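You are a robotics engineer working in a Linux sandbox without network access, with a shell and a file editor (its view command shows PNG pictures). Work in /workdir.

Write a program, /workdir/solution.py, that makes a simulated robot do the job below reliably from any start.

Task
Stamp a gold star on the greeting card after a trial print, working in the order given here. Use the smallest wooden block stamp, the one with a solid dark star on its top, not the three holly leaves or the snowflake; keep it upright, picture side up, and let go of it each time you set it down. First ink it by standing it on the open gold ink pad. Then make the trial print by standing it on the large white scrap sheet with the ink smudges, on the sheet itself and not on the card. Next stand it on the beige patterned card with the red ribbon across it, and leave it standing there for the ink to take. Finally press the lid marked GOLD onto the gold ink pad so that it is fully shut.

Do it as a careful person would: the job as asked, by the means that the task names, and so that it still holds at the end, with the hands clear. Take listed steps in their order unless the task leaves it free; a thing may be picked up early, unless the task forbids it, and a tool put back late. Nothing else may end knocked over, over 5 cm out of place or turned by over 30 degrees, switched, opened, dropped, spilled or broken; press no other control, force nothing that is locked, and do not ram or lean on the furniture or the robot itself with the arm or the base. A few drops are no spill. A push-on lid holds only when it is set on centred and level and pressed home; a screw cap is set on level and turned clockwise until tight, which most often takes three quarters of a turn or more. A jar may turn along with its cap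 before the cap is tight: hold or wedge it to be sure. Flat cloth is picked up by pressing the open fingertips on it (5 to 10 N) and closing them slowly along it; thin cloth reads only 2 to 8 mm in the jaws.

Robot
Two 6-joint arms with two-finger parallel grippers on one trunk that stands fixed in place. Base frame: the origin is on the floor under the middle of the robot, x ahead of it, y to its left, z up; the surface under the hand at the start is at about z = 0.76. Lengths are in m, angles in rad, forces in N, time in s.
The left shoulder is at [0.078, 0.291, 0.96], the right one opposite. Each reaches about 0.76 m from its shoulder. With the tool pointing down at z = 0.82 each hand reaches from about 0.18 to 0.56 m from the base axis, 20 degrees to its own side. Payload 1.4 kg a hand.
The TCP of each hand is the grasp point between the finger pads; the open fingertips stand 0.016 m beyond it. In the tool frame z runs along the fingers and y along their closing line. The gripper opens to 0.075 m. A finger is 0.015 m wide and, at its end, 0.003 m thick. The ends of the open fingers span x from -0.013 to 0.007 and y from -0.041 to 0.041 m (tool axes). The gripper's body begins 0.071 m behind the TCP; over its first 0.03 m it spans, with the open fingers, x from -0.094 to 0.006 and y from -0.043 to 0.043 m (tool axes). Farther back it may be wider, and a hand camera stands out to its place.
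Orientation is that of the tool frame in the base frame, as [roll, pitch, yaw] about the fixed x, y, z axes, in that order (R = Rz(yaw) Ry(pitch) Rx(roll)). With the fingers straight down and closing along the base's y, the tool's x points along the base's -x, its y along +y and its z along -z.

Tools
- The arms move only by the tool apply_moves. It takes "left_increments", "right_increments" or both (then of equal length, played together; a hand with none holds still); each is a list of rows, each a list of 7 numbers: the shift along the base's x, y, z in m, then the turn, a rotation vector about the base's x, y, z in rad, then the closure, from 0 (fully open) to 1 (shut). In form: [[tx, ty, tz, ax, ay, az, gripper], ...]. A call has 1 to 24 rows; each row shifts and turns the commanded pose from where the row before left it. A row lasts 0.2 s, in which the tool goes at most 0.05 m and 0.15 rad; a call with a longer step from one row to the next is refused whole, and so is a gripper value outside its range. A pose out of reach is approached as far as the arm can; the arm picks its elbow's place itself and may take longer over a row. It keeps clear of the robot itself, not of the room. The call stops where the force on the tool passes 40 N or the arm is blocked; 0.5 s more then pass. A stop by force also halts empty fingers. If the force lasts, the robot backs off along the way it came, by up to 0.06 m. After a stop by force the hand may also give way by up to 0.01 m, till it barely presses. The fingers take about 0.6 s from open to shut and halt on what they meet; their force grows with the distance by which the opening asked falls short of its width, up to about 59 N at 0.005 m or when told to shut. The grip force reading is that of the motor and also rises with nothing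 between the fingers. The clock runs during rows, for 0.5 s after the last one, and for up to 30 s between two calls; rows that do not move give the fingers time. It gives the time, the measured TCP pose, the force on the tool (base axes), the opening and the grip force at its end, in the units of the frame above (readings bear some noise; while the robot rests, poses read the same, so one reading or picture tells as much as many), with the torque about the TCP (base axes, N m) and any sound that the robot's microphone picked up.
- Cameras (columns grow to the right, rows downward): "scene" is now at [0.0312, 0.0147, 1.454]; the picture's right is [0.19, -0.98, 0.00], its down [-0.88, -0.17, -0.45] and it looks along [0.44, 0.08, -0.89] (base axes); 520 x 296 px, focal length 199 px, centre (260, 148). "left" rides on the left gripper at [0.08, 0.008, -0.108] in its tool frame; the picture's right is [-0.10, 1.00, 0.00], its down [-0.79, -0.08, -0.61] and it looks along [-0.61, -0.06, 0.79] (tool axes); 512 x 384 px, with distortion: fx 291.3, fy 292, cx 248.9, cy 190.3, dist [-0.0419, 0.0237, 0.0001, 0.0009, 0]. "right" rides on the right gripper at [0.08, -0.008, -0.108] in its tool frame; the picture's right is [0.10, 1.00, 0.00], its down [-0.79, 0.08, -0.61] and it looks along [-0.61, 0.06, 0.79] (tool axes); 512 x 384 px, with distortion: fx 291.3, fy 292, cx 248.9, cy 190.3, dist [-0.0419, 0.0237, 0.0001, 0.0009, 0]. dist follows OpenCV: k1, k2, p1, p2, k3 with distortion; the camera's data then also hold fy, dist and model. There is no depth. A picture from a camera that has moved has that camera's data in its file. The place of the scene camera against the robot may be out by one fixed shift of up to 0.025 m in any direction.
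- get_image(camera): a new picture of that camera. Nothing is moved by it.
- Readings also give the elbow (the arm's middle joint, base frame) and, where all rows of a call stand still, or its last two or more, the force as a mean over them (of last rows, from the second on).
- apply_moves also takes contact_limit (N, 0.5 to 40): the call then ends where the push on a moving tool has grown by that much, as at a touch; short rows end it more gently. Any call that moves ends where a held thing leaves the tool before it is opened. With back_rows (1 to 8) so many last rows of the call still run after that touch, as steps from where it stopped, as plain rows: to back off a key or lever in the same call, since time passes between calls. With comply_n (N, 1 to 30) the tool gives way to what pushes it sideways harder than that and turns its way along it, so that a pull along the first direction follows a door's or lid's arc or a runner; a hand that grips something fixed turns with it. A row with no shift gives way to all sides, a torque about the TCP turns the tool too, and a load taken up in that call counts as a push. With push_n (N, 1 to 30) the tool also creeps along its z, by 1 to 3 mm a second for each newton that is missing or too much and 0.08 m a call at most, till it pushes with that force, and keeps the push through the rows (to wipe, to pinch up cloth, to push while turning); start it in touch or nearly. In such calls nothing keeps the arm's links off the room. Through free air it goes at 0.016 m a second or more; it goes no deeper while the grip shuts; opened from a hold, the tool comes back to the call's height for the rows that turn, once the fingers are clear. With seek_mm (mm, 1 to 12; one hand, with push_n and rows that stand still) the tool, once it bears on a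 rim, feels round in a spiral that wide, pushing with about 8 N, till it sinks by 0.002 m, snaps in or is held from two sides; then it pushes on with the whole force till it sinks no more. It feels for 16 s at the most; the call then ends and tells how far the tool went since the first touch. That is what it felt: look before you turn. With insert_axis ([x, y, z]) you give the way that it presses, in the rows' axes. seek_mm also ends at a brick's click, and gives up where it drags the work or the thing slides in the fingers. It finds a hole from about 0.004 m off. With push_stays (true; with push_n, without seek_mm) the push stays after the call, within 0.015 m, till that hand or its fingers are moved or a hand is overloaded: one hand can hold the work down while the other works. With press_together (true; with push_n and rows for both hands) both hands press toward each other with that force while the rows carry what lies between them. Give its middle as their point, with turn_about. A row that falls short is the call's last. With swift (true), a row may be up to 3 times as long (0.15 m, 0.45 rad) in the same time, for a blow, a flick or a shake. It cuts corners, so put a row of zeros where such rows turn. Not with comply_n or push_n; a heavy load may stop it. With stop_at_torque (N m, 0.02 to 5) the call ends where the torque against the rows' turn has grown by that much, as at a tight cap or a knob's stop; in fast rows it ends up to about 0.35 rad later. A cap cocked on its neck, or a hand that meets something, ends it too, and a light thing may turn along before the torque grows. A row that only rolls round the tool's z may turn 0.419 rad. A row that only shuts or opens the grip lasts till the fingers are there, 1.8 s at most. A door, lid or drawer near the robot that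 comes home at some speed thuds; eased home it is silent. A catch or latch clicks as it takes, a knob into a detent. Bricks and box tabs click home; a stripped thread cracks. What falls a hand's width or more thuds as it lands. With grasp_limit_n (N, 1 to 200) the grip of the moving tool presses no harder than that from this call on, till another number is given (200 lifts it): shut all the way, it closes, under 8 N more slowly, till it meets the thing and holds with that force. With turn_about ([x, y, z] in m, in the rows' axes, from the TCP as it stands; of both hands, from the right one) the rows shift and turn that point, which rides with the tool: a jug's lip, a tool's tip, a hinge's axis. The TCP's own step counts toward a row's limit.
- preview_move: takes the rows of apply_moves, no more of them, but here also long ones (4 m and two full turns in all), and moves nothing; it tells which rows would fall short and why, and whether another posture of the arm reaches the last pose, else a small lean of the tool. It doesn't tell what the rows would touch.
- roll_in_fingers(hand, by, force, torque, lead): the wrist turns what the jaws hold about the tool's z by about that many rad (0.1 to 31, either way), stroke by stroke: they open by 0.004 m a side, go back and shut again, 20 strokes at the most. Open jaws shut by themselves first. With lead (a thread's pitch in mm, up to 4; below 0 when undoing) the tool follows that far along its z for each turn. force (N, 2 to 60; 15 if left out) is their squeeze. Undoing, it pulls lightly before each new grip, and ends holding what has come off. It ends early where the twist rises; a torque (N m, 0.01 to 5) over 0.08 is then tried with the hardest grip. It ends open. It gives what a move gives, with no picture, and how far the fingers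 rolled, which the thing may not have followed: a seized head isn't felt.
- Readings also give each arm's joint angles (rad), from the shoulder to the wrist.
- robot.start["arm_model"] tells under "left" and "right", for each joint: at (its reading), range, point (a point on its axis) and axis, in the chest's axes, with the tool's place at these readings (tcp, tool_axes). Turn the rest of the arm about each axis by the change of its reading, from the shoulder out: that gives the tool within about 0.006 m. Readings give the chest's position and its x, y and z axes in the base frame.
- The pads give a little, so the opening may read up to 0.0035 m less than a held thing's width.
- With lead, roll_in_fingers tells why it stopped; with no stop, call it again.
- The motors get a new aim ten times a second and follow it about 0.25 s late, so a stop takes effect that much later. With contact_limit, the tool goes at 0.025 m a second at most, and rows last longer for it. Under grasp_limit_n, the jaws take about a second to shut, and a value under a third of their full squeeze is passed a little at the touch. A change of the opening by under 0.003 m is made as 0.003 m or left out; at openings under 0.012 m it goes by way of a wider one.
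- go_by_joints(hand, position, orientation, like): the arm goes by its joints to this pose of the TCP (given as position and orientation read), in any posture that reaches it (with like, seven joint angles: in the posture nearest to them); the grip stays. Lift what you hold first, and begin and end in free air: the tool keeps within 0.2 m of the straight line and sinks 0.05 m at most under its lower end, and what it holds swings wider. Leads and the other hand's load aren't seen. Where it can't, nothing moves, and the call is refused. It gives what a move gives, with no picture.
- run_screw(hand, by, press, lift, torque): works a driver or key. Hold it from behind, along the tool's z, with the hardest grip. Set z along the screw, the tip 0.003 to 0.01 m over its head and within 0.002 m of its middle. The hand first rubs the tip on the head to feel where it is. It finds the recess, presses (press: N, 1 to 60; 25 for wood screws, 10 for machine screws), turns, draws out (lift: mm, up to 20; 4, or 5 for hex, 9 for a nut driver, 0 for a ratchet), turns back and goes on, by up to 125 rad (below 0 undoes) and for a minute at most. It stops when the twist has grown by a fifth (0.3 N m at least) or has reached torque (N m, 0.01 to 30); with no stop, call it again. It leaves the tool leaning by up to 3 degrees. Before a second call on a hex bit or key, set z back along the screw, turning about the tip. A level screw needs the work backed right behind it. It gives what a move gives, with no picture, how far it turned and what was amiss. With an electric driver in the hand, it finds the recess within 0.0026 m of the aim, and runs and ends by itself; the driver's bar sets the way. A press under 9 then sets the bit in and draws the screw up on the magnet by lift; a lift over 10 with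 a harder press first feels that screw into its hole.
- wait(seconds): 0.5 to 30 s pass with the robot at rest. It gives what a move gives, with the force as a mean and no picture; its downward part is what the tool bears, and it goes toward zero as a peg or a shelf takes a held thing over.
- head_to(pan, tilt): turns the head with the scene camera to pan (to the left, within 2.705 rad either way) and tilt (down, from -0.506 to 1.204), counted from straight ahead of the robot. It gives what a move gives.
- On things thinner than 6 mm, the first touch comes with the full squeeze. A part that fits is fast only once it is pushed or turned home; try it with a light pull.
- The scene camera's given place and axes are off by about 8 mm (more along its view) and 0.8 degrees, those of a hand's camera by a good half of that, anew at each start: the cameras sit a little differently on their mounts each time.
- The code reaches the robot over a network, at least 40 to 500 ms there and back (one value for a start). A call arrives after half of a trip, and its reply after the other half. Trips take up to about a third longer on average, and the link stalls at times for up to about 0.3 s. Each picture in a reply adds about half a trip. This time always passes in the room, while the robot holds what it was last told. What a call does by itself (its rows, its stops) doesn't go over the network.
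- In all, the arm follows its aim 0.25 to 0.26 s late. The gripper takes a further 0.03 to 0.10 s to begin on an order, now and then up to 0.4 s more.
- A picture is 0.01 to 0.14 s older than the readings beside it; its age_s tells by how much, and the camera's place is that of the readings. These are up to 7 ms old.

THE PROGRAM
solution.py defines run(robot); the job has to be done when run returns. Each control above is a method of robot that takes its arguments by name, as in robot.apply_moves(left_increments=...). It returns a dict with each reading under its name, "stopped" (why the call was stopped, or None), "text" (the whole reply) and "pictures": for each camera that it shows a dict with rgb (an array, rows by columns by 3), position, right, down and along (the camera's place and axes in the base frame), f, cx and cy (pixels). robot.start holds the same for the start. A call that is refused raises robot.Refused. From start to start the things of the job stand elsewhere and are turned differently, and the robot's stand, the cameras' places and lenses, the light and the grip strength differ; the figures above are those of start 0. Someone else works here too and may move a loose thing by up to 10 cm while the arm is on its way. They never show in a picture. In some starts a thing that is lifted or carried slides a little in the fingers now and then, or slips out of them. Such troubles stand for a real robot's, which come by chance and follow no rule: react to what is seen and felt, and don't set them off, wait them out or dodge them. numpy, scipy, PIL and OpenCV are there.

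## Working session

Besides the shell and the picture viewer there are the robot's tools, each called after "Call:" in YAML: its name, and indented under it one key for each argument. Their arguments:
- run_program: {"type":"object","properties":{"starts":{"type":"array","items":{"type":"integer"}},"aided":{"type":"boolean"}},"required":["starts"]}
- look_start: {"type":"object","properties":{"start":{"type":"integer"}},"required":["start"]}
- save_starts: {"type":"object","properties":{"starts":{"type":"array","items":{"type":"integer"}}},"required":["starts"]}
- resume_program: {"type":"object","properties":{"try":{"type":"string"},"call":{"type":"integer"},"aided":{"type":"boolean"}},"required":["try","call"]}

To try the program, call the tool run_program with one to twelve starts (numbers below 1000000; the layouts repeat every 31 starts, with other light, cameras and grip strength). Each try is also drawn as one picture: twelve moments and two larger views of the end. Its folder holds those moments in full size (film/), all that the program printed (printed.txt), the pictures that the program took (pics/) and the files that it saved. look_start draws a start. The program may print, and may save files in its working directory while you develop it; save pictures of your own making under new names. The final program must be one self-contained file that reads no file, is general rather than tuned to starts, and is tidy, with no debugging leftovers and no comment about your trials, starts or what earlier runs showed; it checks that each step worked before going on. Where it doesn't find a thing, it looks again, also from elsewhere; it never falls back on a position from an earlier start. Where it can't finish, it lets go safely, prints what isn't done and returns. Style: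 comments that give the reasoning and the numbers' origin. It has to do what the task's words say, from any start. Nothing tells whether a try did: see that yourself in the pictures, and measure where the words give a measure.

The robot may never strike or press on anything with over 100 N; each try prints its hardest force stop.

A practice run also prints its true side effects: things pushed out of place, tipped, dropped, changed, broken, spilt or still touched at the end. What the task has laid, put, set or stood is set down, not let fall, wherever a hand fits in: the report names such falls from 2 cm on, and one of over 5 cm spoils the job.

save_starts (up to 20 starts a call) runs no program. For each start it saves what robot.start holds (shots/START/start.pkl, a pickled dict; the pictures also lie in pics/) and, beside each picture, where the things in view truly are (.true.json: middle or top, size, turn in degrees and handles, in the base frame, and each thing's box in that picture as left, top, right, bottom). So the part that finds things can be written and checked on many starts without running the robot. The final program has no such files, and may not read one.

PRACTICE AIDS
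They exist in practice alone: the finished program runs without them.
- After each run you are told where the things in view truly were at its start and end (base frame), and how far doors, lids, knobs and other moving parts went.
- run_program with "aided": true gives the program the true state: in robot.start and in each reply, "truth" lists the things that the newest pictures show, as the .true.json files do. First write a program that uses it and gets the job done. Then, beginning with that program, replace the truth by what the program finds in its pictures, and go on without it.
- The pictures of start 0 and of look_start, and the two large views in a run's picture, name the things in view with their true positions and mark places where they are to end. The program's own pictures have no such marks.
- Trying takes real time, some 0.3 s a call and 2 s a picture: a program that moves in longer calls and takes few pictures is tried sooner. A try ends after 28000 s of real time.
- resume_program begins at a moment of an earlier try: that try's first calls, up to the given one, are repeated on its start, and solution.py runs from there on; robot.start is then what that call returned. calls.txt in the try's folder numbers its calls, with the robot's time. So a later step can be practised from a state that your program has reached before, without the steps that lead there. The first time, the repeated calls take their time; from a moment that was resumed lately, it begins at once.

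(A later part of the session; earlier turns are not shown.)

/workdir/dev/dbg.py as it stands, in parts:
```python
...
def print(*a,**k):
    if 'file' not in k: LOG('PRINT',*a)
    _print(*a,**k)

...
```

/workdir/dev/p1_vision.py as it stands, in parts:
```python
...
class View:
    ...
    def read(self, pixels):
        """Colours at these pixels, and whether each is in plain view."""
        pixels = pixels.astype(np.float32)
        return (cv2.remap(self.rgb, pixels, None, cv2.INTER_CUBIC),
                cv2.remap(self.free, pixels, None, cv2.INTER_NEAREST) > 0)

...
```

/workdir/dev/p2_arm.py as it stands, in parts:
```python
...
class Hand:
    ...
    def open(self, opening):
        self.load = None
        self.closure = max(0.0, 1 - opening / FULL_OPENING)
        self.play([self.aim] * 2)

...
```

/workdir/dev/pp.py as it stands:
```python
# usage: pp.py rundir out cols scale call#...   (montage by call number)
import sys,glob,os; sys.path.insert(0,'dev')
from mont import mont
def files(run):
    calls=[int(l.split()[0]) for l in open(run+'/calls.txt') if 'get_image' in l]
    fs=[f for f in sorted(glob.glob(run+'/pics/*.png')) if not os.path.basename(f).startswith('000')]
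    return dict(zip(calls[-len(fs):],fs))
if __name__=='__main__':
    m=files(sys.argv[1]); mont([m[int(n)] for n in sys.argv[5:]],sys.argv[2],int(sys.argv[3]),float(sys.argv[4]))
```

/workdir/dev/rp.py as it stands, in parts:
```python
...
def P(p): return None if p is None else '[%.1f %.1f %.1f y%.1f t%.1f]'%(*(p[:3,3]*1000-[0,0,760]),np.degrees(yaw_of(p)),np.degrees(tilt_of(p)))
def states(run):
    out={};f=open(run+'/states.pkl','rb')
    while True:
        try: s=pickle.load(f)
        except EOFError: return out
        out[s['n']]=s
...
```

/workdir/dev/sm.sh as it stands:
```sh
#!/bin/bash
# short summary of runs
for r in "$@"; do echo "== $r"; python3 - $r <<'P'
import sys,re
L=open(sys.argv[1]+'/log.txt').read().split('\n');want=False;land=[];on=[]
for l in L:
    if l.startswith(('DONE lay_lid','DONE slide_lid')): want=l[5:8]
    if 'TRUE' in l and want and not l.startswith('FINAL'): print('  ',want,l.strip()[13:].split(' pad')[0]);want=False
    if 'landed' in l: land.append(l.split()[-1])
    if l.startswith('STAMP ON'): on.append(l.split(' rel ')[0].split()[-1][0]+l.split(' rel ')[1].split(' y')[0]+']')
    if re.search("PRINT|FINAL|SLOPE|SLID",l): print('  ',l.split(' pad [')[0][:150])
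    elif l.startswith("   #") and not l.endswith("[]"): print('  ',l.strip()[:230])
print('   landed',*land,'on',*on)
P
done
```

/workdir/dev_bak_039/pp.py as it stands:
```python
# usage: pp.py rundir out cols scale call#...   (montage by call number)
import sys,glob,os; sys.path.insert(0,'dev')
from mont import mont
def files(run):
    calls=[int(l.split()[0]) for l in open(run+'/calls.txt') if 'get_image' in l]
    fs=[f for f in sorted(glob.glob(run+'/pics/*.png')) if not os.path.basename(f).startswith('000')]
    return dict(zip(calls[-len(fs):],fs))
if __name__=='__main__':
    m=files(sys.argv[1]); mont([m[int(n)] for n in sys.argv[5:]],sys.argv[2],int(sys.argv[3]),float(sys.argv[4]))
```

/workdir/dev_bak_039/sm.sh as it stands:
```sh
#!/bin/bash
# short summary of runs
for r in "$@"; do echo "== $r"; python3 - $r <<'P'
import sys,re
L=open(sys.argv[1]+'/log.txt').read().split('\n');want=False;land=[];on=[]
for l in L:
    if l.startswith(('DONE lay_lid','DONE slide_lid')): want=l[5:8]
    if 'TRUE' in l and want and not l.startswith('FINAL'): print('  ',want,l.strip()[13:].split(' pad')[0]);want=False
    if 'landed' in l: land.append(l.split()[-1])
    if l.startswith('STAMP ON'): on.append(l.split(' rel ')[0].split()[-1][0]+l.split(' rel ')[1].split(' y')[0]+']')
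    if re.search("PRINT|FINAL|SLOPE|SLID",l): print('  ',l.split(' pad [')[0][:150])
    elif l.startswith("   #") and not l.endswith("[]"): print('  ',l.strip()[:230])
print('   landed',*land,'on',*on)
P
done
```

Call:
run_program:
  starts: [124,125,126,127,128,129,130,101,103,104]
  aided: true

```text
start 124: the program ran to its end; ended at 290 s after 164 calls; force stops 0; side effects: none; picture: runs/041_start124/film.png
truly, at the start (base frame, m): star stamp middle [0.544, -0.174, 0.772], turned -86.0 degrees; gold ink pad middle [0.462, -0.063, 0.768], turned 97.0 degrees; scrap card sheet middle [0.404, 0.146, 0.76], turned 88.0 degrees; acetate card front middle [0.405, 0.181, 0.761], turned 43.0 degrees; brown ink pad lid middle [0.35, -0.415, 0.773], turned 178.0 degrees; brown ink pad middle [0.35, -0.415, 0.768], turned 178.0 degrees; red ink pad lid middle [0.335, -0.32, 0.773], turned 92.0 degrees; red ink pad middle [0.335, -0.32, 0.768], turned 92.0 degrees; gold border sticker middle [0.547, 0.184, 0.761], turned 108.0 degrees; embossing machine crank middle [0.525, -0.456, 0.906], turned to 0.0 degrees (shut 0.0, open 360.0); gem sticker sheet middle [0.565, 0.188, 0.76], turned 108.0 degrees; navy eraser block middle [0.357, 0.37, 0.77], turned 76.0 degrees; white foam tape roll middle [0.386, 0.381, 0.782], turned 77.0 degrees; pearl sticker sheet middle [0.551, 0.257, 0.76], turned 80.0 degrees; gold ink pad lid middle [0.37, -0.07, 0.766], turned 90.0 degrees; grey sanding block middle [0.469, 0.37, 0.78], turned 78.0 degrees
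truly, at the end (base frame, m): star stamp middle [0.407, 0.181, 0.773], turned -20.0 degrees; gold ink pad middle [0.459, -0.065, 0.768], turned 98.0 degrees; scrap card sheet middle [0.404, 0.146, 0.76], turned 88.0 degrees; acetate card front middle [0.405, 0.182, 0.761], turned 43.0 degrees; brown ink pad lid middle [0.35, -0.415, 0.773], turned 178.0 degrees; brown ink pad middle [0.35, -0.415, 0.768], turned 178.0 degrees; red ink pad lid middle [0.335, -0.32, 0.773], turned 92.0 degrees; navy eraser block middle [0.357, 0.37, 0.77], turned 76.0 degrees; white foam tape roll middle [0.386, 0.381, 0.782], turned 77.0 degrees; red ink pad middle [0.335, -0.32, 0.768], turned 92.0 degrees; seal press lever middle [0.398, 0.605, 0.83], turned to 24.0 degrees (shut 24.0, open 0.0); seal press middle [0.402, 0.605, 0.777], turned 90.0 degrees; clear plastic tray middle [0.43, 0.387, 0.775], turned 76.0 degrees; black foam stamping mat middle [0.445, 0.385, 0.77], turned 77.0 degrees; embossing machine crank middle [0.525, -0.456, 0.906], turned to 0.0 degrees (shut 0.0, open 360.0); grey sanding block middle [0.469, 0.37, 0.78], turned 78.0 degrees
truly, parts that move: embossing machine crank turns from 0 (shut) to 360 (open) degrees: 0 at the start, 0 to 0 on the way, 0 at the end; seal press lever turns from 24 (shut) to 0 (open) degrees: 24 at the start, 24 to 24 on the way, 24 at the end; stamping platform lid turns from 0 (shut) to 115 (open) degrees: -0.2 at the start, -0.2 to -0.2 on the way, -0.2 at the end
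Done: the stamp stands on the card and the ink pad is shut.

start 125: the program ran to its end; ended at 296 s after 180 calls; force stops 0; side effects: none; picture: runs/041_start125/film.png
truly, at the start (base frame, m): star stamp middle [0.374, -0.236, 0.772], turned -67.0 degrees; gold ink pad middle [0.496, -0.112, 0.768], turned 23.0 degrees; scrap card sheet middle [0.404, 0.096, 0.76], turned 88.0 degrees; acetate card front middle [0.405, 0.131, 0.761], turned 43.0 degrees; gold ink pad lid middle [0.37, -0.12, 0.766], turned 90.0 degrees; red ink pad lid middle [0.335, -0.37, 0.773], turned 92.0 degrees; red ink pad middle [0.335, -0.37, 0.768], turned 92.0 degrees; navy eraser block middle [0.357, 0.32, 0.77], turned 76.0 degrees; white foam tape roll middle [0.386, 0.331, 0.782], turned 77.0 degrees; gold border sticker middle [0.547, 0.134, 0.761], turned 108.0 degrees; grey sanding block middle [0.469, 0.32, 0.78], turned 78.0 degrees; clear plastic tray middle [0.43, 0.337, 0.775], turned 76.0 degrees; black foam stamping mat middle [0.445, 0.335, 0.77], turned 77.0 degrees; gem sticker sheet middle [0.565, 0.138, 0.76], turned 108.0 degrees; snowflake stamp middle [0.615, -0.2, 0.772], turned 102.0 degrees; pearl sticker sheet middle [0.551, 0.207, 0.76], turned 80.0 degrees
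truly, at the end (base frame, m): star stamp middle [0.407, 0.13, 0.773], turned -29.0 degrees; gold ink pad middle [0.495, -0.108, 0.768], turned 22.0 degrees; scrap card sheet middle [0.404, 0.096, 0.76], turned 88.0 degrees; acetate card front middle [0.405, 0.132, 0.761], turned 43.0 degrees; brown ink pad lid middle [0.35, -0.465, 0.773], turned 178.0 degrees; red ink pad lid middle [0.335, -0.37, 0.773], turned 92.0 degrees; brown ink pad middle [0.35, -0.465, 0.768], turned 178.0 degrees; red ink pad middle [0.335, -0.37, 0.768], turned 92.0 degrees; seal press lever middle [0.398, 0.555, 0.83], turned to 24.0 degrees (shut 24.0, open 0.0); white foam tape roll middle [0.386, 0.331, 0.782], turned 77.0 degrees; seal press middle [0.402, 0.555, 0.777], turned 90.0 degrees; tag punch lever middle [0.402, 0.675, 0.835], turned to 24.0 degrees (shut 24.0, open 0.0); clear plastic tray middle [0.43, 0.337, 0.775], turned 76.0 degrees; embossing machine crank middle [0.525, -0.506, 0.906], turned to 0.0 degrees (shut 0.0, open 360.0); black foam stamping mat middle [0.445, 0.335, 0.77], turned 77.0 degrees; tag punch middle [0.402, 0.675, 0.777], turned 90.0 degrees
truly, parts that move: embossing machine crank turns from 0 (shut) to 360 (open) degrees: 0 at the start, 0 to 0 on the way, 0 at the end; seal press lever turns from 24 (shut) to 0 (open) degrees: 24 at the start, 24 to 24 on the way, 24 at the end; stamping platform lid turns from 0 (shut) to 115 (open) degrees: -0.2 at the start, -0.2 to -0.2 on the way, -0.2 at the end; tag punch lever turns from 24 (shut) to 0 (open) degrees: 24 at the start, 24 to 24 on the way, 24 at the end
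Done: the stamp stands on the card and the ink pad is shut.

start 126: the program ran to its end; ended at 386 s after 178 calls; force stops 0; side effects: none; picture: runs/041_start126/film.png
truly, at the start (base frame, m): star stamp middle [0.437, -0.154, 0.772], turned -38.0 degrees; gold ink pad middle [0.552, -0.104, 0.768], turned 63.0 degrees; scrap card sheet middle [0.454, 0.146, 0.76], turned 88.0 degrees; acetate card front middle [0.455, 0.182, 0.761], turned 43.0 degrees; gold ink pad lid middle [0.42, -0.07, 0.766], turned 90.0 degrees; navy eraser block middle [0.407, 0.37, 0.77], turned 76.0 degrees; red ink pad lid middle [0.385, -0.32, 0.773], turned 92.0 degrees; white foam tape roll middle [0.436, 0.382, 0.782], turned 77.0 degrees; red ink pad middle [0.385, -0.32, 0.768], turned 92.0 degrees; gold border sticker middle [0.597, 0.184, 0.761], turned 108.0 degrees; grey sanding block middle [0.519, 0.37, 0.78], turned 78.0 degrees; clear plastic tray middle [0.479, 0.388, 0.775], turned 76.0 degrees; black foam stamping mat middle [0.494, 0.385, 0.77], turned 77.0 degrees; gem sticker sheet middle [0.615, 0.188, 0.76], turned 108.0 degrees; pearl sticker sheet middle [0.6, 0.258, 0.76], turned 80.0 degrees; holly stamp middle [0.64, 0.03, 0.772], turned 90.0 degrees
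truly, at the end (base frame, m): star stamp middle [0.457, 0.183, 0.773], turned -22.0 degrees; gold ink pad middle [0.552, -0.101, 0.768], turned 64.0 degrees; scrap card sheet middle [0.454, 0.147, 0.76], turned 88.0 degrees; acetate card front middle [0.456, 0.182, 0.761], turned 43.0 degrees; brown ink pad lid middle [0.4, -0.415, 0.773], turned 178.0 degrees; brown ink pad middle [0.4, -0.415, 0.768], turned 178.0 degrees; red ink pad lid middle [0.385, -0.32, 0.773], turned 92.0 degrees; red ink pad middle [0.385, -0.32, 0.768], turned 92.0 degrees; navy eraser block middle [0.407, 0.37, 0.77], turned 76.0 degrees; seal press lever middle [0.448, 0.605, 0.83], turned to 24.0 degrees (shut 24.0, open 0.0); white foam tape roll middle [0.436, 0.382, 0.782], turned 77.0 degrees; seal press middle [0.452, 0.605, 0.777], turned 90.0 degrees; clear plastic tray middle [0.479, 0.388, 0.775], turned 76.0 degrees; embossing machine crank middle [0.575, -0.456, 0.906], turned to 0.0 degrees (shut 0.0, open 360.0); black foam stamping mat middle [0.494, 0.385, 0.77], turned 77.0 degrees; tag punch lever middle [0.451, 0.725, 0.835], turned to 24.0 degrees (shut 24.0, open 0.0)
truly, parts that move: embossing machine crank turns from 0 (shut) to 360 (open) degrees: 0 at the start, 0 to 0 on the way, 0 at the end; seal press lever turns from 24 (shut) to 0 (open) degrees: 24 at the start, 24 to 24 on the way, 24 at the end; stamping platform lid turns from 0 (shut) to 115 (open) degrees: -0.2 at the start, -0.2 to -0.2 on the way, -0.2 at the end; tag punch lever turns from 24 (shut) to 0 (open) degrees: 24 at the start, 24 to 24 on the way, 24 at the end
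Done: the stamp stands on the card and the ink pad is shut.

start 127: the program ran to its end; ended at 335 s after 167 calls; force stops 0; side effects: none; picture: runs/041_start127/film.png
truly, at the start (base frame, m): star stamp middle [0.369, -0.163, 0.772], turned 138.0 degrees; gold ink pad middle [0.43, -0.07, 0.768], turned 90.0 degrees; scrap card sheet middle [0.354, 0.146, 0.76], turned 88.0 degrees; acetate card front middle [0.355, 0.181, 0.761], turned 43.0 degrees; gold ink pad lid middle [0.32, -0.07, 0.766], turned 90.0 degrees; red ink pad lid middle [0.285, -0.32, 0.773], turned 92.0 degrees; red ink pad middle [0.285, -0.32, 0.768], turned 92.0 degrees; stamping platform lid middle [0.52, -0.29, 0.78], turned to -0.2 degrees (shut 0.0, open 115.0); greeting cling stamp middle [0.525, -0.29, 0.775], turned 90.0 degrees; stamping platform middle [0.52, -0.29, 0.772], turned 90.0 degrees; snowflake stamp middle [0.565, -0.15, 0.772], turned 102.0 degrees; brown ink pad lid middle [0.3, -0.415, 0.773], turned 178.0 degrees; square stamp block middle [0.56, -0.065, 0.766], turned 81.0 degrees; brown ink pad middle [0.3, -0.415, 0.768], turned 178.0 degrees; embossing machine crank middle [0.475, -0.456, 0.906], turned to 0.0 degrees (shut 0.0, open 360.0); navy eraser block middle [0.307, 0.37, 0.77], turned 76.0 degrees
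truly, at the end (base frame, m): star stamp middle [0.357, 0.182, 0.773], turned 162.0 degrees; gold ink pad middle [0.425, -0.072, 0.768], turned 90.0 degrees; scrap card sheet middle [0.355, 0.147, 0.76], turned 88.0 degrees; acetate card front middle [0.356, 0.182, 0.761], turned 43.0 degrees; brown ink pad lid middle [0.3, -0.415, 0.773], turned 178.0 degrees; brown ink pad middle [0.3, -0.415, 0.768], turned 178.0 degrees; navy eraser block middle [0.307, 0.37, 0.77], turned 76.0 degrees; white foam tape roll middle [0.336, 0.381, 0.782], turned 77.0 degrees; seal press lever middle [0.348, 0.605, 0.83], turned to 24.0 degrees (shut 24.0, open 0.0); red ink pad lid middle [0.285, -0.32, 0.773], turned 92.0 degrees; red ink pad middle [0.285, -0.32, 0.768], turned 92.0 degrees; clear plastic tray middle [0.38, 0.387, 0.775], turned 76.0 degrees; embossing machine crank middle [0.475, -0.456, 0.906], turned to 0.0 degrees (shut 0.0, open 360.0); seal press middle [0.352, 0.605, 0.777], turned 90.0 degrees; black foam stamping mat middle [0.395, 0.385, 0.77], turned 77.0 degrees; grey sanding block middle [0.419, 0.37, 0.78], turned 78.0 degrees
truly, parts that move: stamping platform lid turns from 0 (shut) to 115 (open) degrees: -0.2 at the start, -0.2 to -0.2 on the way, -0.2 at the end; embossing machine crank turns from 0 (shut) to 360 (open) degrees: 0 at the start, 0 to 0 on the way, 0 at the end; seal press lever turns from 24 (shut) to 0 (open) degrees: 24 at the start, 24 to 24 on the way, 24 at the end; tag punch lever turns from 24 (shut) to 0 (open) degrees: 24 at the start, 24 to 24 on the way, 24 at the end
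Done: the stamp stands on the card and the ink pad is shut.

start 128: the program ran to its end; ended at 354 s after 185 calls; force stops 0; side effects: none; picture: runs/041_start128/film.png
truly, at the start (base frame, m): star stamp middle [0.445, -0.174, 0.772], turned 105.0 degrees; gold ink pad middle [0.495, -0.075, 0.768], turned -13.0 degrees; scrap card sheet middle [0.404, 0.146, 0.76], turned 88.0 degrees; acetate card front middle [0.405, 0.181, 0.761], turned 43.0 degrees; brown ink pad lid middle [0.35, -0.415, 0.773], turned 178.0 degrees; brown ink pad middle [0.35, -0.415, 0.768], turned 178.0 degrees; embossing machine crank middle [0.525, -0.456, 0.906], turned to 0.0 degrees (shut 0.0, open 360.0); red ink pad lid middle [0.335, -0.32, 0.773], turned 92.0 degrees; red ink pad middle [0.335, -0.32, 0.768], turned 92.0 degrees; gold ink pad lid middle [0.37, -0.07, 0.766], turned 90.0 degrees; embossing machine roller middle [0.525, -0.595, 0.824], turned to 0.0 degrees (shut 0.0, open 360.0); embossing machine middle [0.525, -0.595, 0.849], turned 90.0 degrees; navy eraser block middle [0.357, 0.37, 0.77], turned 76.0 degrees; white foam tape roll middle [0.386, 0.381, 0.782], turned 77.0 degrees; gold border sticker middle [0.547, 0.184, 0.761], turned 108.0 degrees; gem sticker sheet middle [0.565, 0.188, 0.76], turned 108.0 degrees
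truly, at the end (base frame, m): star stamp middle [0.402, 0.182, 0.773], turned 155.0 degrees; gold ink pad middle [0.487, -0.078, 0.768], turned -13.0 degrees; scrap card sheet middle [0.403, 0.145, 0.76], turned 88.0 degrees; acetate card front middle [0.405, 0.181, 0.761], turned 43.0 degrees; brown ink pad lid middle [0.35, -0.415, 0.773], turned 178.0 degrees; brown ink pad middle [0.35, -0.415, 0.768], turned 178.0 degrees; navy eraser block middle [0.357, 0.37, 0.77], turned 76.0 degrees; white foam tape roll middle [0.386, 0.381, 0.782], turned 77.0 degrees; red ink pad lid middle [0.335, -0.32, 0.773], turned 92.0 degrees; red ink pad middle [0.335, -0.32, 0.768], turned 92.0 degrees; seal press lever middle [0.398, 0.605, 0.83], turned to 24.0 degrees (shut 24.0, open 0.0); clear plastic tray middle [0.43, 0.387, 0.775], turned 76.0 degrees; black foam stamping mat middle [0.445, 0.385, 0.77], turned 77.0 degrees; embossing machine crank middle [0.525, -0.456, 0.906], turned to 0.0 degrees (shut 0.0, open 360.0); seal press middle [0.402, 0.605, 0.777], turned 90.0 degrees; grey sanding block middle [0.469, 0.37, 0.78], turned 78.0 degrees
truly, parts that move: embossing machine crank turns from 0 (shut) to 360 (open) degrees: 0 at the start, 0 to 0 on the way, 0 at the end; embossing machine roller turns from 0 (shut) to 360 (open) degrees: 0 at the start, 0 to 0 on the way, 0 at the end; stamping platform lid turns from 0 (shut) to 115 (open) degrees: -0.2 at the start, -0.2 to -0.2 on the way, -0.2 at the end; seal press lever turns from 24 (shut) to 0 (open) degrees: 24 at the start, 24 to 24 on the way, 24 at the end
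Done: the stamp stands on the card and the ink pad is shut.

start 129: the program ran to its end; ended at 326 s after 176 calls; force stops 0; side effects: none; picture: runs/041_start129/film.png
truly, at the start (base frame, m): star stamp middle [0.338, -0.103, 0.772], turned -77.0 degrees; gold ink pad middle [0.441, -0.052, 0.768], turned -113.0 degrees; scrap card sheet middle [0.354, 0.196, 0.76], turned 88.0 degrees; acetate card front middle [0.355, 0.232, 0.761], turned 43.0 degrees; gold ink pad lid middle [0.32, -0.02, 0.766], turned 90.0 degrees; red ink pad lid middle [0.285, -0.27, 0.773], turned 92.0 degrees; red ink pad middle [0.285, -0.27, 0.768], turned 92.0 degrees; white foam tape roll middle [0.336, 0.431, 0.782], turned 77.0 degrees; navy eraser block middle [0.307, 0.42, 0.77], turned 76.0 degrees; gold border sticker middle [0.497, 0.234, 0.761], turned 108.0 degrees; grey sanding block middle [0.419, 0.42, 0.78], turned 78.0 degrees; snowflake stamp middle [0.565, -0.1, 0.772], turned 102.0 degrees; pearl sticker sheet middle [0.5, 0.308, 0.76], turned 80.0 degrees; gem sticker sheet middle [0.515, 0.238, 0.76], turned 108.0 degrees; square stamp block middle [0.56, -0.015, 0.766], turned 81.0 degrees; clear plastic tray middle [0.379, 0.438, 0.775], turned 76.0 degrees
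truly, at the end (base frame, m): star stamp middle [0.352, 0.23, 0.773], turned -12.0 degrees; gold ink pad middle [0.437, -0.054, 0.768], turned -114.0 degrees; scrap card sheet middle [0.353, 0.195, 0.76], turned 88.0 degrees; acetate card front middle [0.354, 0.231, 0.761], turned 43.0 degrees; navy eraser block middle [0.307, 0.42, 0.77], turned 76.0 degrees; brown ink pad lid middle [0.3, -0.365, 0.773], turned 178.0 degrees; white foam tape roll middle [0.336, 0.431, 0.782], turned 77.0 degrees; brown ink pad middle [0.3, -0.365, 0.768], turned 178.0 degrees; clear plastic tray middle [0.379, 0.438, 0.775], turned 76.0 degrees; red ink pad lid middle [0.285, -0.27, 0.773], turned 92.0 degrees; seal press lever middle [0.348, 0.655, 0.83], turned to 24.0 degrees (shut 24.0, open 0.0); embossing machine crank middle [0.475, -0.406, 0.906], turned to 0.0 degrees (shut 0.0, open 360.0); red ink pad middle [0.285, -0.27, 0.768], turned 92.0 degrees; black foam stamping mat middle [0.394, 0.435, 0.77], turned 77.0 degrees; grey sanding block middle [0.419, 0.42, 0.78], turned 78.0 degrees; seal press middle [0.352, 0.655, 0.777], turned 90.0 degrees
truly, parts that move: embossing machine crank turns from 0 (shut) to 360 (open) degrees: 0 at the start, 0 to 0 on the way, 0 at the end; seal press lever turns from 24 (shut) to 0 (open) degrees: 24 at the start, 24 to 24 on the way, 24 at the end; stamping platform lid turns from 0 (shut) to 115 (open) degrees: -0.2 at the start, -0.2 to -0.2 on the way, -0.2 at the end
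Done: the stamp stands on the card and the ink pad is shut.

start 130: the program ran to its end; ended at 336 s after 177 calls; force stops 0; side effects: none; picture: runs/041_start130/film.png
truly, at the start (base frame, m): star stamp middle [0.512, -0.169, 0.772], turned -38.0 degrees; gold ink pad middle [0.543, -0.084, 0.768], turned -9.0 degrees; scrap card sheet middle [0.454, 0.146, 0.76], turned 88.0 degrees; acetate card front middle [0.455, 0.181, 0.761], turned 43.0 degrees; brown ink pad lid middle [0.4, -0.415, 0.773], turned 178.0 degrees; brown ink pad middle [0.4, -0.415, 0.768], turned 178.0 degrees; embossing machine crank middle [0.575, -0.456, 0.906], turned to 0.0 degrees (shut 0.0, open 360.0); red ink pad lid middle [0.385, -0.32, 0.773], turned 92.0 degrees; red ink pad middle [0.385, -0.32, 0.768], turned 92.0 degrees; embossing machine roller middle [0.575, -0.595, 0.824], turned to 0.0 degrees (shut 0.0, open 360.0); embossing machine middle [0.575, -0.595, 0.849], turned 90.0 degrees; gold ink pad lid middle [0.42, -0.07, 0.766], turned 90.0 degrees; navy eraser block middle [0.407, 0.37, 0.77], turned 76.0 degrees; embossing machine bed middle [0.7, -0.595, 0.797], slid to 0.0 (shut 0.0, open 0.235); embossing folder middle [0.705, -0.592, 0.805], turned to -0.0 degrees (shut 0.0, open 115.0); stamping platform lid middle [0.62, -0.29, 0.78], turned to -0.2 degrees (shut 0.0, open 115.0)
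truly, at the end (base frame, m): star stamp middle [0.46, 0.184, 0.773], turned -17.0 degrees; gold ink pad middle [0.54, -0.088, 0.768], turned -10.0 degrees; scrap card sheet middle [0.457, 0.15, 0.76], turned 88.0 degrees; acetate card front middle [0.458, 0.184, 0.761], turned 43.0 degrees; brown ink pad lid middle [0.4, -0.415, 0.773], turned 178.0 degrees; brown ink pad middle [0.4, -0.415, 0.768], turned 178.0 degrees; red ink pad lid middle [0.385, -0.32, 0.773], turned 92.0 degrees; red ink pad middle [0.385, -0.32, 0.768], turned 92.0 degrees; white foam tape roll middle [0.436, 0.381, 0.782], turned 77.0 degrees; seal press lever middle [0.448, 0.605, 0.83], turned to 24.0 degrees (shut 24.0, open 0.0); seal press middle [0.452, 0.605, 0.777], turned 90.0 degrees; clear plastic tray middle [0.48, 0.387, 0.775], turned 76.0 degrees; black foam stamping mat middle [0.495, 0.385, 0.77], turned 77.0 degrees; embossing machine crank middle [0.575, -0.456, 0.906], turned to 0.0 degrees (shut 0.0, open 360.0); grey sanding block middle [0.519, 0.37, 0.78], turned 78.0 degrees; tag punch lever middle [0.452, 0.725, 0.835], turned to 24.0 degrees (shut 24.0, open 0.0)
truly, parts that move: embossing machine crank turns from 0 (shut) to 360 (open) degrees: 0 at the start, 0 to 0 on the way, 0 at the end; embossing machine roller turns from 0 (shut) to 360 (open) degrees: 0 at the start, 0 to 0 on the way, 0 at the end; embossing machine bed slides from 0 (shut) to 235 (open) mm: 0 at the start, 0 to 0 on the way, 0 at the end; embossing folder turns from 0 (shut) to 115 (open) degrees: -0 at the start, -0 to -0 on the way, -0 at the end; stamping platform lid turns from 0 (shut) to 115 (open) degrees: -0.2 at the start, -0.2 to -0.2 on the way, -0.2 at the end; seal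 press lever turns from 24 (shut) to 0 (open) degrees: 24 at the start, 24 to 24 on the way, 24 at the end; tag punch lever turns from 24 (shut) to 0 (open) degrees: 24 at the start, 24 to 24 on the way, 24 at the end
Done: the stamp stands on the card and the ink pad is shut.

start 101: the program ran to its end; ended at 361 s after 178 calls; force stops 0; side effects: none; picture: runs/041_start101/film.png
truly, at the start (base frame, m): star stamp middle [0.603, -0.165, 0.772], turned -88.0 degrees; gold ink pad middle [0.52, -0.062, 0.768], turned 93.0 degrees; scrap card sheet middle [0.454, 0.146, 0.76], turned 88.0 degrees; acetate card front middle [0.455, 0.181, 0.761], turned 43.0 degrees; navy eraser block middle [0.407, 0.37, 0.77], turned 76.0 degrees; white foam tape roll middle [0.436, 0.381, 0.782], turned 77.0 degrees; brown ink pad lid middle [0.4, -0.415, 0.773], turned 178.0 degrees; brown ink pad middle [0.4, -0.415, 0.768], turned 178.0 degrees; grey sanding block middle [0.519, 0.37, 0.78], turned 78.0 degrees; clear plastic tray middle [0.48, 0.387, 0.775], turned 76.0 degrees; red ink pad lid middle [0.385, -0.32, 0.773], turned 92.0 degrees; black foam stamping mat middle [0.495, 0.385, 0.77], turned 77.0 degrees; red ink pad middle [0.385, -0.32, 0.768], turned 92.0 degrees; gold border sticker middle [0.597, 0.184, 0.761], turned 108.0 degrees; pearl sticker sheet middle [0.601, 0.257, 0.76], turned 80.0 degrees; gem sticker sheet middle [0.615, 0.188, 0.76], turned 108.0 degrees
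truly, at the end (base frame, m): star stamp middle [0.453, 0.181, 0.773], turned -19.0 degrees; gold ink pad middle [0.523, -0.059, 0.768], turned 94.0 degrees; scrap card sheet middle [0.453, 0.144, 0.76], turned 88.0 degrees; acetate card front middle [0.454, 0.18, 0.761], turned 43.0 degrees; brown ink pad lid middle [0.4, -0.415, 0.773], turned 178.0 degrees; brown ink pad middle [0.4, -0.415, 0.768], turned 178.0 degrees; navy eraser block middle [0.407, 0.37, 0.77], turned 76.0 degrees; red ink pad lid middle [0.385, -0.32, 0.773], turned 92.0 degrees; red ink pad middle [0.385, -0.32, 0.768], turned 92.0 degrees; white foam tape roll middle [0.436, 0.381, 0.782], turned 77.0 degrees; seal press lever middle [0.448, 0.605, 0.83], turned to 24.0 degrees (shut 24.0, open 0.0); clear plastic tray middle [0.48, 0.387, 0.775], turned 76.0 degrees; seal press middle [0.452, 0.605, 0.777], turned 90.0 degrees; black foam stamping mat middle [0.495, 0.385, 0.77], turned 77.0 degrees; grey sanding block middle [0.519, 0.37, 0.78], turned 78.0 degrees; embossing machine crank middle [0.575, -0.456, 0.906], turned to 0.0 degrees (shut 0.0, open 360.0)
truly, parts that move: embossing machine crank turns from 0 (shut) to 360 (open) degrees: 0 at the start, 0 to 0 on the way, 0 at the end; seal press lever turns from 24 (shut) to 0 (open) degrees: 24 at the start, 24 to 24 on the way, 24 at the end; stamping platform lid turns from 0 (shut) to 115 (open) degrees: -0.2 at the start, -0.2 to -0.2 on the way, -0.2 at the end; tag punch lever turns from 24 (shut) to 0 (open) degrees: 24 at the start, 24 to 24 on the way, 24 at the end
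Done: the stamp stands on the card and the ink pad is shut.

start 103: the program ran to its end; ended at 308 s after 176 calls; force stops 0; side effects: none; picture: runs/041_start103/film.png
truly, at the start (base frame, m): star stamp middle [0.462, -0.169, 0.772], turned 138.0 degrees; gold ink pad middle [0.484, -0.055, 0.768], turned 73.0 degrees; scrap card sheet middle [0.404, 0.146, 0.76], turned 88.0 degrees; acetate card front middle [0.405, 0.182, 0.761], turned 43.0 degrees; gold ink pad lid middle [0.37, -0.07, 0.766], turned 90.0 degrees; gold border sticker middle [0.547, 0.184, 0.761], turned 108.0 degrees; navy eraser block middle [0.357, 0.37, 0.77], turned 76.0 degrees; white foam tape roll middle [0.386, 0.381, 0.782], turned 77.0 degrees; gem sticker sheet middle [0.565, 0.188, 0.76], turned 108.0 degrees; pearl sticker sheet middle [0.55, 0.258, 0.76], turned 80.0 degrees; grey sanding block middle [0.469, 0.37, 0.78], turned 78.0 degrees; clear plastic tray middle [0.429, 0.388, 0.775], turned 76.0 degrees; black foam stamping mat middle [0.444, 0.385, 0.77], turned 77.0 degrees; red ink pad lid middle [0.335, -0.32, 0.773], turned 92.0 degrees; red ink pad middle [0.335, -0.32, 0.768], turned 92.0 degrees; holly stamp middle [0.59, 0.03, 0.772], turned 90.0 degrees
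truly, at the end (base frame, m): star stamp middle [0.407, 0.182, 0.773], turned 157.0 degrees; gold ink pad middle [0.483, -0.054, 0.768], turned 73.0 degrees; scrap card sheet middle [0.405, 0.148, 0.76], turned 88.0 degrees; acetate card front middle [0.406, 0.182, 0.761], turned 43.0 degrees; brown ink pad lid middle [0.35, -0.415, 0.773], turned 178.0 degrees; brown ink pad middle [0.35, -0.415, 0.768], turned 178.0 degrees; white foam tape roll middle [0.386, 0.381, 0.782], turned 77.0 degrees; red ink pad lid middle [0.335, -0.32, 0.773], turned 92.0 degrees; red ink pad middle [0.335, -0.32, 0.768], turned 92.0 degrees; seal press lever middle [0.398, 0.605, 0.83], turned to 24.0 degrees (shut 24.0, open 0.0); clear plastic tray middle [0.429, 0.388, 0.775], turned 76.0 degrees; seal press middle [0.402, 0.605, 0.777], turned 90.0 degrees; black foam stamping mat middle [0.444, 0.385, 0.77], turned 77.0 degrees; embossing machine crank middle [0.525, -0.456, 0.906], turned to 0.0 degrees (shut 0.0, open 360.0); grey sanding block middle [0.469, 0.37, 0.78], turned 78.0 degrees; tag punch lever middle [0.401, 0.725, 0.835], turned to 24.0 degrees (shut 24.0, open 0.0)
truly, parts that move: embossing machine crank turns from 0 (shut) to 360 (open) degrees: 0 at the start, 0 to 0 on the way, 0 at the end; seal press lever turns from 24 (shut) to 0 (open) degrees: 24 at the start, 24 to 24 on the way, 24 at the end; stamping platform lid turns from 0 (shut) to 115 (open) degrees: -0.2 at the start, -0.2 to -0.2 on the way, -0.2 at the end; tag punch lever turns from 24 (shut) to 0 (open) degrees: 24 at the start, 24 to 24 on the way, 24 at the end
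Done: the stamp stands on the card and the ink pad is shut.

start 104: the program ran to its end; ended at 368 s after 179 calls; force stops 0; side effects: none; picture: runs/041_start104/film.png
truly, at the start (base frame, m): star stamp middle [0.403, -0.185, 0.772], turned -14.0 degrees; gold ink pad middle [0.526, -0.076, 0.768], turned -89.0 degrees; scrap card sheet middle [0.404, 0.146, 0.76], turned 88.0 degrees; acetate card front middle [0.405, 0.181, 0.761], turned 43.0 degrees; gold ink pad lid middle [0.37, -0.07, 0.766], turned 90.0 degrees; red ink pad lid middle [0.335, -0.32, 0.773], turned 92.0 degrees; red ink pad middle [0.335, -0.32, 0.768], turned 92.0 degrees; gold border sticker middle [0.547, 0.184, 0.761], turned 108.0 degrees; navy eraser block middle [0.357, 0.37, 0.77], turned 76.0 degrees; white foam tape roll middle [0.386, 0.381, 0.782], turned 77.0 degrees; gem sticker sheet middle [0.565, 0.188, 0.76], turned 108.0 degrees; pearl sticker sheet middle [0.551, 0.257, 0.76], turned 80.0 degrees; grey sanding block middle [0.469, 0.37, 0.78], turned 78.0 degrees; clear plastic tray middle [0.43, 0.387, 0.775], turned 76.0 degrees; black foam stamping mat middle [0.445, 0.385, 0.77], turned 77.0 degrees; stamping platform lid middle [0.57, -0.29, 0.78], turned to -0.2 degrees (shut 0.0, open 115.0)
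truly, at the end (base frame, m): star stamp middle [0.408, 0.179, 0.773], turned 71.0 degrees; gold ink pad middle [0.528, -0.072, 0.768], turned -89.0 degrees; scrap card sheet middle [0.403, 0.145, 0.76], turned 88.0 degrees; acetate card front middle [0.405, 0.181, 0.761], turned 43.0 degrees; brown ink pad lid middle [0.35, -0.415, 0.773], turned 178.0 degrees; brown ink pad middle [0.35, -0.415, 0.768], turned 178.0 degrees; navy eraser block middle [0.357, 0.37, 0.77], turned 76.0 degrees; white foam tape roll middle [0.386, 0.381, 0.782], turned 77.0 degrees; red ink pad lid middle [0.335, -0.32, 0.773], turned 92.0 degrees; seal press lever middle [0.398, 0.605, 0.83], turned to 24.0 degrees (shut 24.0, open 0.0); red ink pad middle [0.335, -0.32, 0.768], turned 92.0 degrees; clear plastic tray middle [0.43, 0.387, 0.775], turned 76.0 degrees; seal press middle [0.402, 0.605, 0.777], turned 90.0 degrees; black foam stamping mat middle [0.445, 0.385, 0.77], turned 77.0 degrees; embossing machine crank middle [0.525, -0.456, 0.906], turned to 0.0 degrees (shut 0.0, open 360.0); grey sanding block middle [0.469, 0.37, 0.78], turned 78.0 degrees
truly, parts that move: stamping platform lid turns from 0 (shut) to 115 (open) degrees: -0.2 at the start, -0.2 to -0.2 on the way, -0.2 at the end; embossing machine crank turns from 0 (shut) to 360 (open) degrees: 0 at the start, 0 to 0 on the way, 0 at the end; seal press lever turns from 24 (shut) to 0 (open) degrees: 24 at the start, 24 to 24 on the way, 24 at the end; tag punch lever turns from 24 (shut) to 0 (open) degrees: 24 at the start, 24 to 24 on the way, 24 at the end
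Done: the stamp stands on the card and the ink pad is shut.
```

```bash
cd /workdir; dev/sm.sh runs/041_* | grep -v 'PRINT Done\|sli \[' | cut -c1-130; for r in runs/041_*; do echo $r $(grep -c MISS $r/log.txt); done | tr '\n' ' '
```

```text
== runs/041_start101
   lay [-0. -1.] dyaw -1 tilt 0 z [0.769, 0.781]
   SLOPE 0.010 side 0.001
   #165 t=336.2 {} [522.8 -62.2 793.1] [-4.0, -3.1, 10.4] 0.0 ['heard: snap']
   FINAL TRUE lid-pad [0. 0.] dyaw 0 tilt 0 z [0.767, 0.779]
   landed 14.7 2.1 2.0 on T[-0.6 0.0 15.7] T[0.3 0.2 0.2] T[0.1 1.7 1.0] T[1.4 1.5 1.0]
== runs/041_start103
   lay [ 0.3 -1. ] dyaw 0 tilt 0 z [0.769, 0.781]
   SLOPE 0.004 side 0.004
   #163 t=286.4 {} [489.2 -57.9 794.9] [-2.0, -3.1, 10.2] 0.0 ['heard: snap']
   FINAL TRUE lid-pad [0. 0.] dyaw 0 tilt 0 z [0.767, 0.779]
   landed 15.5 3.5 2.3 on T[0.3 -0.3 15.6] T[2.1 1.5 0.3] T[1.0 -1.5 1.3] T[2.4 -1.8 0.9]
== runs/041_start104
   lay [0. 0.] dyaw 0 tilt 0 z [0.769, 0.781]
   SLOPE 0.015 side 0.002
   #166 t=341.5 {} [527.3 -73.2 793.6] [-0.9, -1.8, 11.4] 0.0 ['heard: snap']
   FINAL TRUE lid-pad [0. 0.] dyaw 0 tilt 0 z [0.767, 0.779]
   landed 12.4 4.6 0.9 on T[-3.7 7.9 15.8] T[0.2 1.8 0.4] T[1.7 -2.7 1.0] T[2.7 -2.9 1.0]
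== runs/041_start124
   lay [0.1 1. ] dyaw 0 tilt 0 z [0.769, 0.781]
   SLOPE 0.003 side 0.004
   #151 t=267.1 {} [463.1 -53.7 796.6] [-0.6, -0.3, 11.6] 0.0 ['heard: snap']
   FINAL TRUE lid-pad [0. 0.] dyaw 0 tilt 0 z [0.767, 0.779]
   landed 16.7 5.3 1.8 on T[-0.4 -0.8 15.6] T[2.3 1.4 0.4] T[1.7 -1.5 1.1] T[2.7 -1.8 1.0]
== runs/041_start125
   lay [0. 0.] dyaw 0 tilt 0 z [0.769, 0.781]
   SLOPE 0.013 side 0.006
   #167 t=274.3 {} [ 496.4 -111.2  794.3] [4.2, 0.4, 12.6] 0.0 ['heard: snap']
   FINAL TRUE lid-pad [0. 0.] dyaw 0 tilt 0 z [0.767, 0.779]
   landed 18.3 6.6 0.9 on T[-4.0 -0.5 15.7] T[0.3 -0.1 0.4] T[0.6 -2.0 1.0] T[1.9 -2.2 1.1]
== runs/041_start126
   lay [0. 0.] dyaw 1 tilt 0 z [0.769, 0.781]
   SLOPE 0.006 side 0.001
   #165 t=358.1 {} [547.9 -97.3 796.8] [5.0, 1.1, 14.5] 0.0 ['heard: snap']
   FINAL TRUE lid-pad [0. 0.] dyaw 0 tilt 0 z [0.767, 0.779]
   landed 16.9 2.8 1.3 on T[0.4 -0.5 15.6] T[1.2 1.6 0.2] T[2.0 -0.7 1.2] T[3.5 -0.9 1.0]
== runs/041_start127
   lay [0.8 3. ] dyaw 0 tilt 2 z [0.769, 0.783]
   SLOPE 0.004 side 0.040
   #154 t=307.8 {} [434.1 -67.9 793.5] [-1.1, 0.0, 15.5] 0.0 ['heard: snap']
   FINAL TRUE lid-pad [0. 0.] dyaw 0 tilt 0 z [0.767, 0.779]
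   landed 16.6 3.9 2.8 on T[0.0 -0.4 15.7] T[1.5 -0.0 0.1] T[1.9 -0.8 1.0] T[2.8 -1.0 1.1]
== runs/041_start128
   lay [ 0.6 -2.9] dyaw 1 tilt 2 z [0.769, 0.783]
   SLOPE 0.021 side -0.025
   SLID
   #172 t=328.4 {} [489.9 -60.6 796.3] [2.7, 2.8, 15.5] 0.0 ['heard: snap']
   FINAL TRUE lid-pad [0. 0.] dyaw 0 tilt 0 z [0.767, 0.779]
   landed 15.2 4.0 1.5 on T[0.6 0.7 15.9] T[0.5 -1.2 0.4] T[-1.0 2.8 1.3] T[0.5 2.5 1.0]
== runs/041_start129
   lay [1.9 0.8] dyaw 0 tilt 2 z [0.768, 0.783]
   SLOPE 0.032 side 0.004
   SLID
   #163 t=300.7 {} [442.7 -47.9 793.3] [7.2, 3.7, 12.4] 0.0 ['heard: snap']
   FINAL TRUE lid-pad [0. 0.] dyaw 1 tilt 0 z [0.767, 0.779]
   landed 17.7 2.9 0.9 on T[-1.1 -0.6 15.7] T[0.9 -0.5 0.4] T[-1.6 1.7 1.1] T[-0.7 1.6 1.1]
== runs/041_start130
   lay [0. 0.] dyaw 1 tilt 0 z [0.769, 0.781]
   SLOPE 0.026 side 0.013
   SLID
   #163 t=310.5 {} [539.  -85.5 791.1] [-6.0, -0.1, 11.9] 0.0 ['heard: snap']
   FINAL TRUE lid-pad [0. 0.] dyaw 1 tilt 0 z [0.767, 0.779]
   landed 16.0 2.1 0.9 on T[-2.8 -3.3 16.0] T[2.7 3.6 0.3] T[2.5 -1.5 1.0] T[3.9 -1.8 1.0]
runs/041_start101 10 runs/041_start103 8 runs/041_start104 8 runs/041_start124 2 runs/041_start125 8 runs/041_start126 10 runs/041_start127 6 runs/041_start128 8 runs/041_start129 8 runs/041_start130 8 
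```

```bash
cd /workdir; grep -m1 -B16 -A3 'landed' runs/041_start104/log.txt | sed -e 's/ sag \[[^]]*\] d[-0-9.]*//' | cut -c1-260; grep -h 'MISS' runs/041_*/log.txt | awk '{print $1}' | sort | uniq -c | sort -k2 | tr '\n' ' '
```

```text
 #20 r tips [ 399.7 -182.7  107.8] h19 OK Stamp [401.0 -184.5 -0.0 y-17.3 t0.0] q[0.99, 0.64] 
PLAN the star stamp -> the gold ink pad: right lean 0.42 take -17 set 25 fwd 0.000
 #24 r tips [ 401.1 -184.6   62.3] h-17 OK Stamp [403.2 -184.3 -0.1 y-16.9 t0.0] q[0.99, 0.62] 
  closed in 0.050 off [ 2.1  0.3 -1.1]
 #26 r tips [ 403.  -183.8   39. ] h-17 OK Stamp [408.6 -185.3 0.8 y-17.1 t0.0] q[0.88, 0.51] 
 #28 r tips [ 408.5 -185.4   34.8] h-17 OK Stamp [412.2 -186.2 0.6 y-17.5 t0.0] q[0.81, 0.42] 
 #30 r tips [ 412.4 -185.5   35.1] h-18 OK Stamp [412.7 -185.7 0.7 y-17.2 t0.0] q[0.83, 0.38] 
  closed in 0.022 off [ 0.4 -0.2 -1.2]
  closed in 0.000 off [-0.3  0.6 -0.2]
   #32 t=78.5 {'grasp_limit_n': 25} [ 407.9 -185.5  776.6] [-1.0, 0.7, 3.0] 0.0315 []
 #33 r tips [ 412.3 -187.    11.3] h-17 OK  load [412.4 -186.8 3.6 y-17.3 t1.6] hold [ 5.1  0.2 23. ] q[0.88, 0.6]
 #36 r tips [543.5 -73.5  37. ] h25 OK Pad [524.3 -74.5 0.0 y88.0 t0.0] q[0.88, 0.79, 0.61, 0.65, 0.91, 0.99, 0.85] load [542.9 -72.9 37.5 y24.4 t0.4] hold [ 5.   0.2 22.9] q[0.85, 0.51]
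 #38 r tips [522.3 -75.9  40. ] h25 OK Pad [524.8 -75.4 0.0 y87.8 t0.0] q[1.0, 0.75, 0.59, 0.65, 0.91, 1.0, 0.9] load [522.0 -75.5 33.9 y24.3 t0.6] hold [ 5.1  0.3 22.9] q[0.85, 0.52]
  closed in 0.023 off [2.6 0.  5.6]
 #40 r tips [526.7 -74.5  40.3] h25 OK Pad [525.1 -75.7 0.0 y87.8 t0.0] q[0.92, 0.76, 0.63, 0.65, 0.91, 0.99, 0.9] load [526.5 -74.0 32.2 y24.8 t0.6] hold [ 5.1  0.3 22.9] q[0.84, 0.52]
  closed in 0.014 off [-1.5 -1.7 -3.2]
  landed foot z 12.4
DONE set_down
   #47 t=104.0 {'seconds': 2} [523.9 -77.4 853.3] [2.1, -0.3, -1.6] 0.0483 []
 #48 r tips [528. -74.  79.] h25 OK Stamp [520.7 -78.0 15.7 y25.5 t0.0] q[0.98, 0.6] 
      6 #10       2 #11       3 #12       6 #13       2 #14       2 #15       5 #16       1 #17       2 #18       5 #19       2 #22       1 #37       1 #38       1 #40       1 #41       2 #44       3 #45       2 #46       4 #47       4 #48       4 #49       4 #50       2 #51       3 #52       2 #53       1 #54       1 #55       1 #8       3 #9 
```

```bash
cd /workdir; cat dev/t_why.py | head -30; python3 - <<'E'
exec(open('dev/rp.py').read())
S=states('runs/041_start104')
for n in (24,26,28,30,33):
    print(n,S[n]['truth']['star stamp']['centre'],S[n]['truth']['star stamp']['yaw'],P(S[n]['after']['stamp']),S[n]['sag']*57.3,S[n]['drop']*1000)
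E
python3 dev/pp.py runs/041_start104 view/a.png 2 1.4 24 26 28 33
```

```text
# usage: t_why.py run n... : shows every fit of the wanted things in these looks; pictures in view/why.png
import sys;run_=sys.argv[1];ns=list(map(int,sys.argv[2:]))
exec(open('dev/rp.py').read())
S=states(run_);ims=[]
_fe=fit_edges
for n in ns:
    j,w=rebuild(run_,S[n]);rec=[]
    def fit_edges(view,pose,edges,prior,reaches):
        r=_fe(view,pose,edges,prior,reaches);t=edges.__self__
        if t in w:
            q=t.quality=();ok=t.shows(view,r[0],r[1]>0.9) if r[1]>0.5 else None
            rec.append((r[1],view,t,r[0],pose))
            if len(rec)<=3 or r[1]>0.6: print(n,type(t).__name__,len(reaches),P(j.hand.camera@pose),'->',P(j.hand.camera@r[0]),'met %.2f seen %.2f'%r[1:],ok,np.round(t.quality,2))
        return r
    try: print(n,j.look(*w))
    except Trouble as e: print(e)
    if rec:
        m,view,t,pose,p0=max(rec[:8],key=lambda r:r[0])
        im=draw(view,t,rec[0][4],col=(0,0,255));ims.append(draw(view,t,pose,im=im)[:480,160:860])
while len(ims)%2: ims.append(ims[0]*0)
cv2.imwrite('view/why.png',np.vstack([np.hstack(ims[i:i+2]) for i in range(0,len(ims),2)]))
24 [0.403, -0.185, 0.772] -14.0 [403.2 -184.3 -0.1 y-16.9 t0.0] [-1.28 -1.47  0.  ] -0.6713216869181915
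26 [0.403, -0.185, 0.772] -14.0 [408.6 -185.3 0.8 y-17.1 t0.0] [-2.43 -0.35  0.  ] -1.8649198656391919
28 [0.403, -0.185, 0.772] -14.0 [412.2 -186.2 0.6 y-17.5 t0.0] [-1.68  0.64  0.  ] -7.562185464879412
30 [0.403, -0.185, 0.772] -14.0 [412.7 -185.7 0.7 y-17.2 t0.0] [-1.37  1.17  0.  ] -9.479241880715028
33 [0.403, -0.185, 0.772] -14.0 [412.4 -186.8 3.6 y-17.3 t1.6] [-1.3   1.47  0.  ] -10.110411874259096
```

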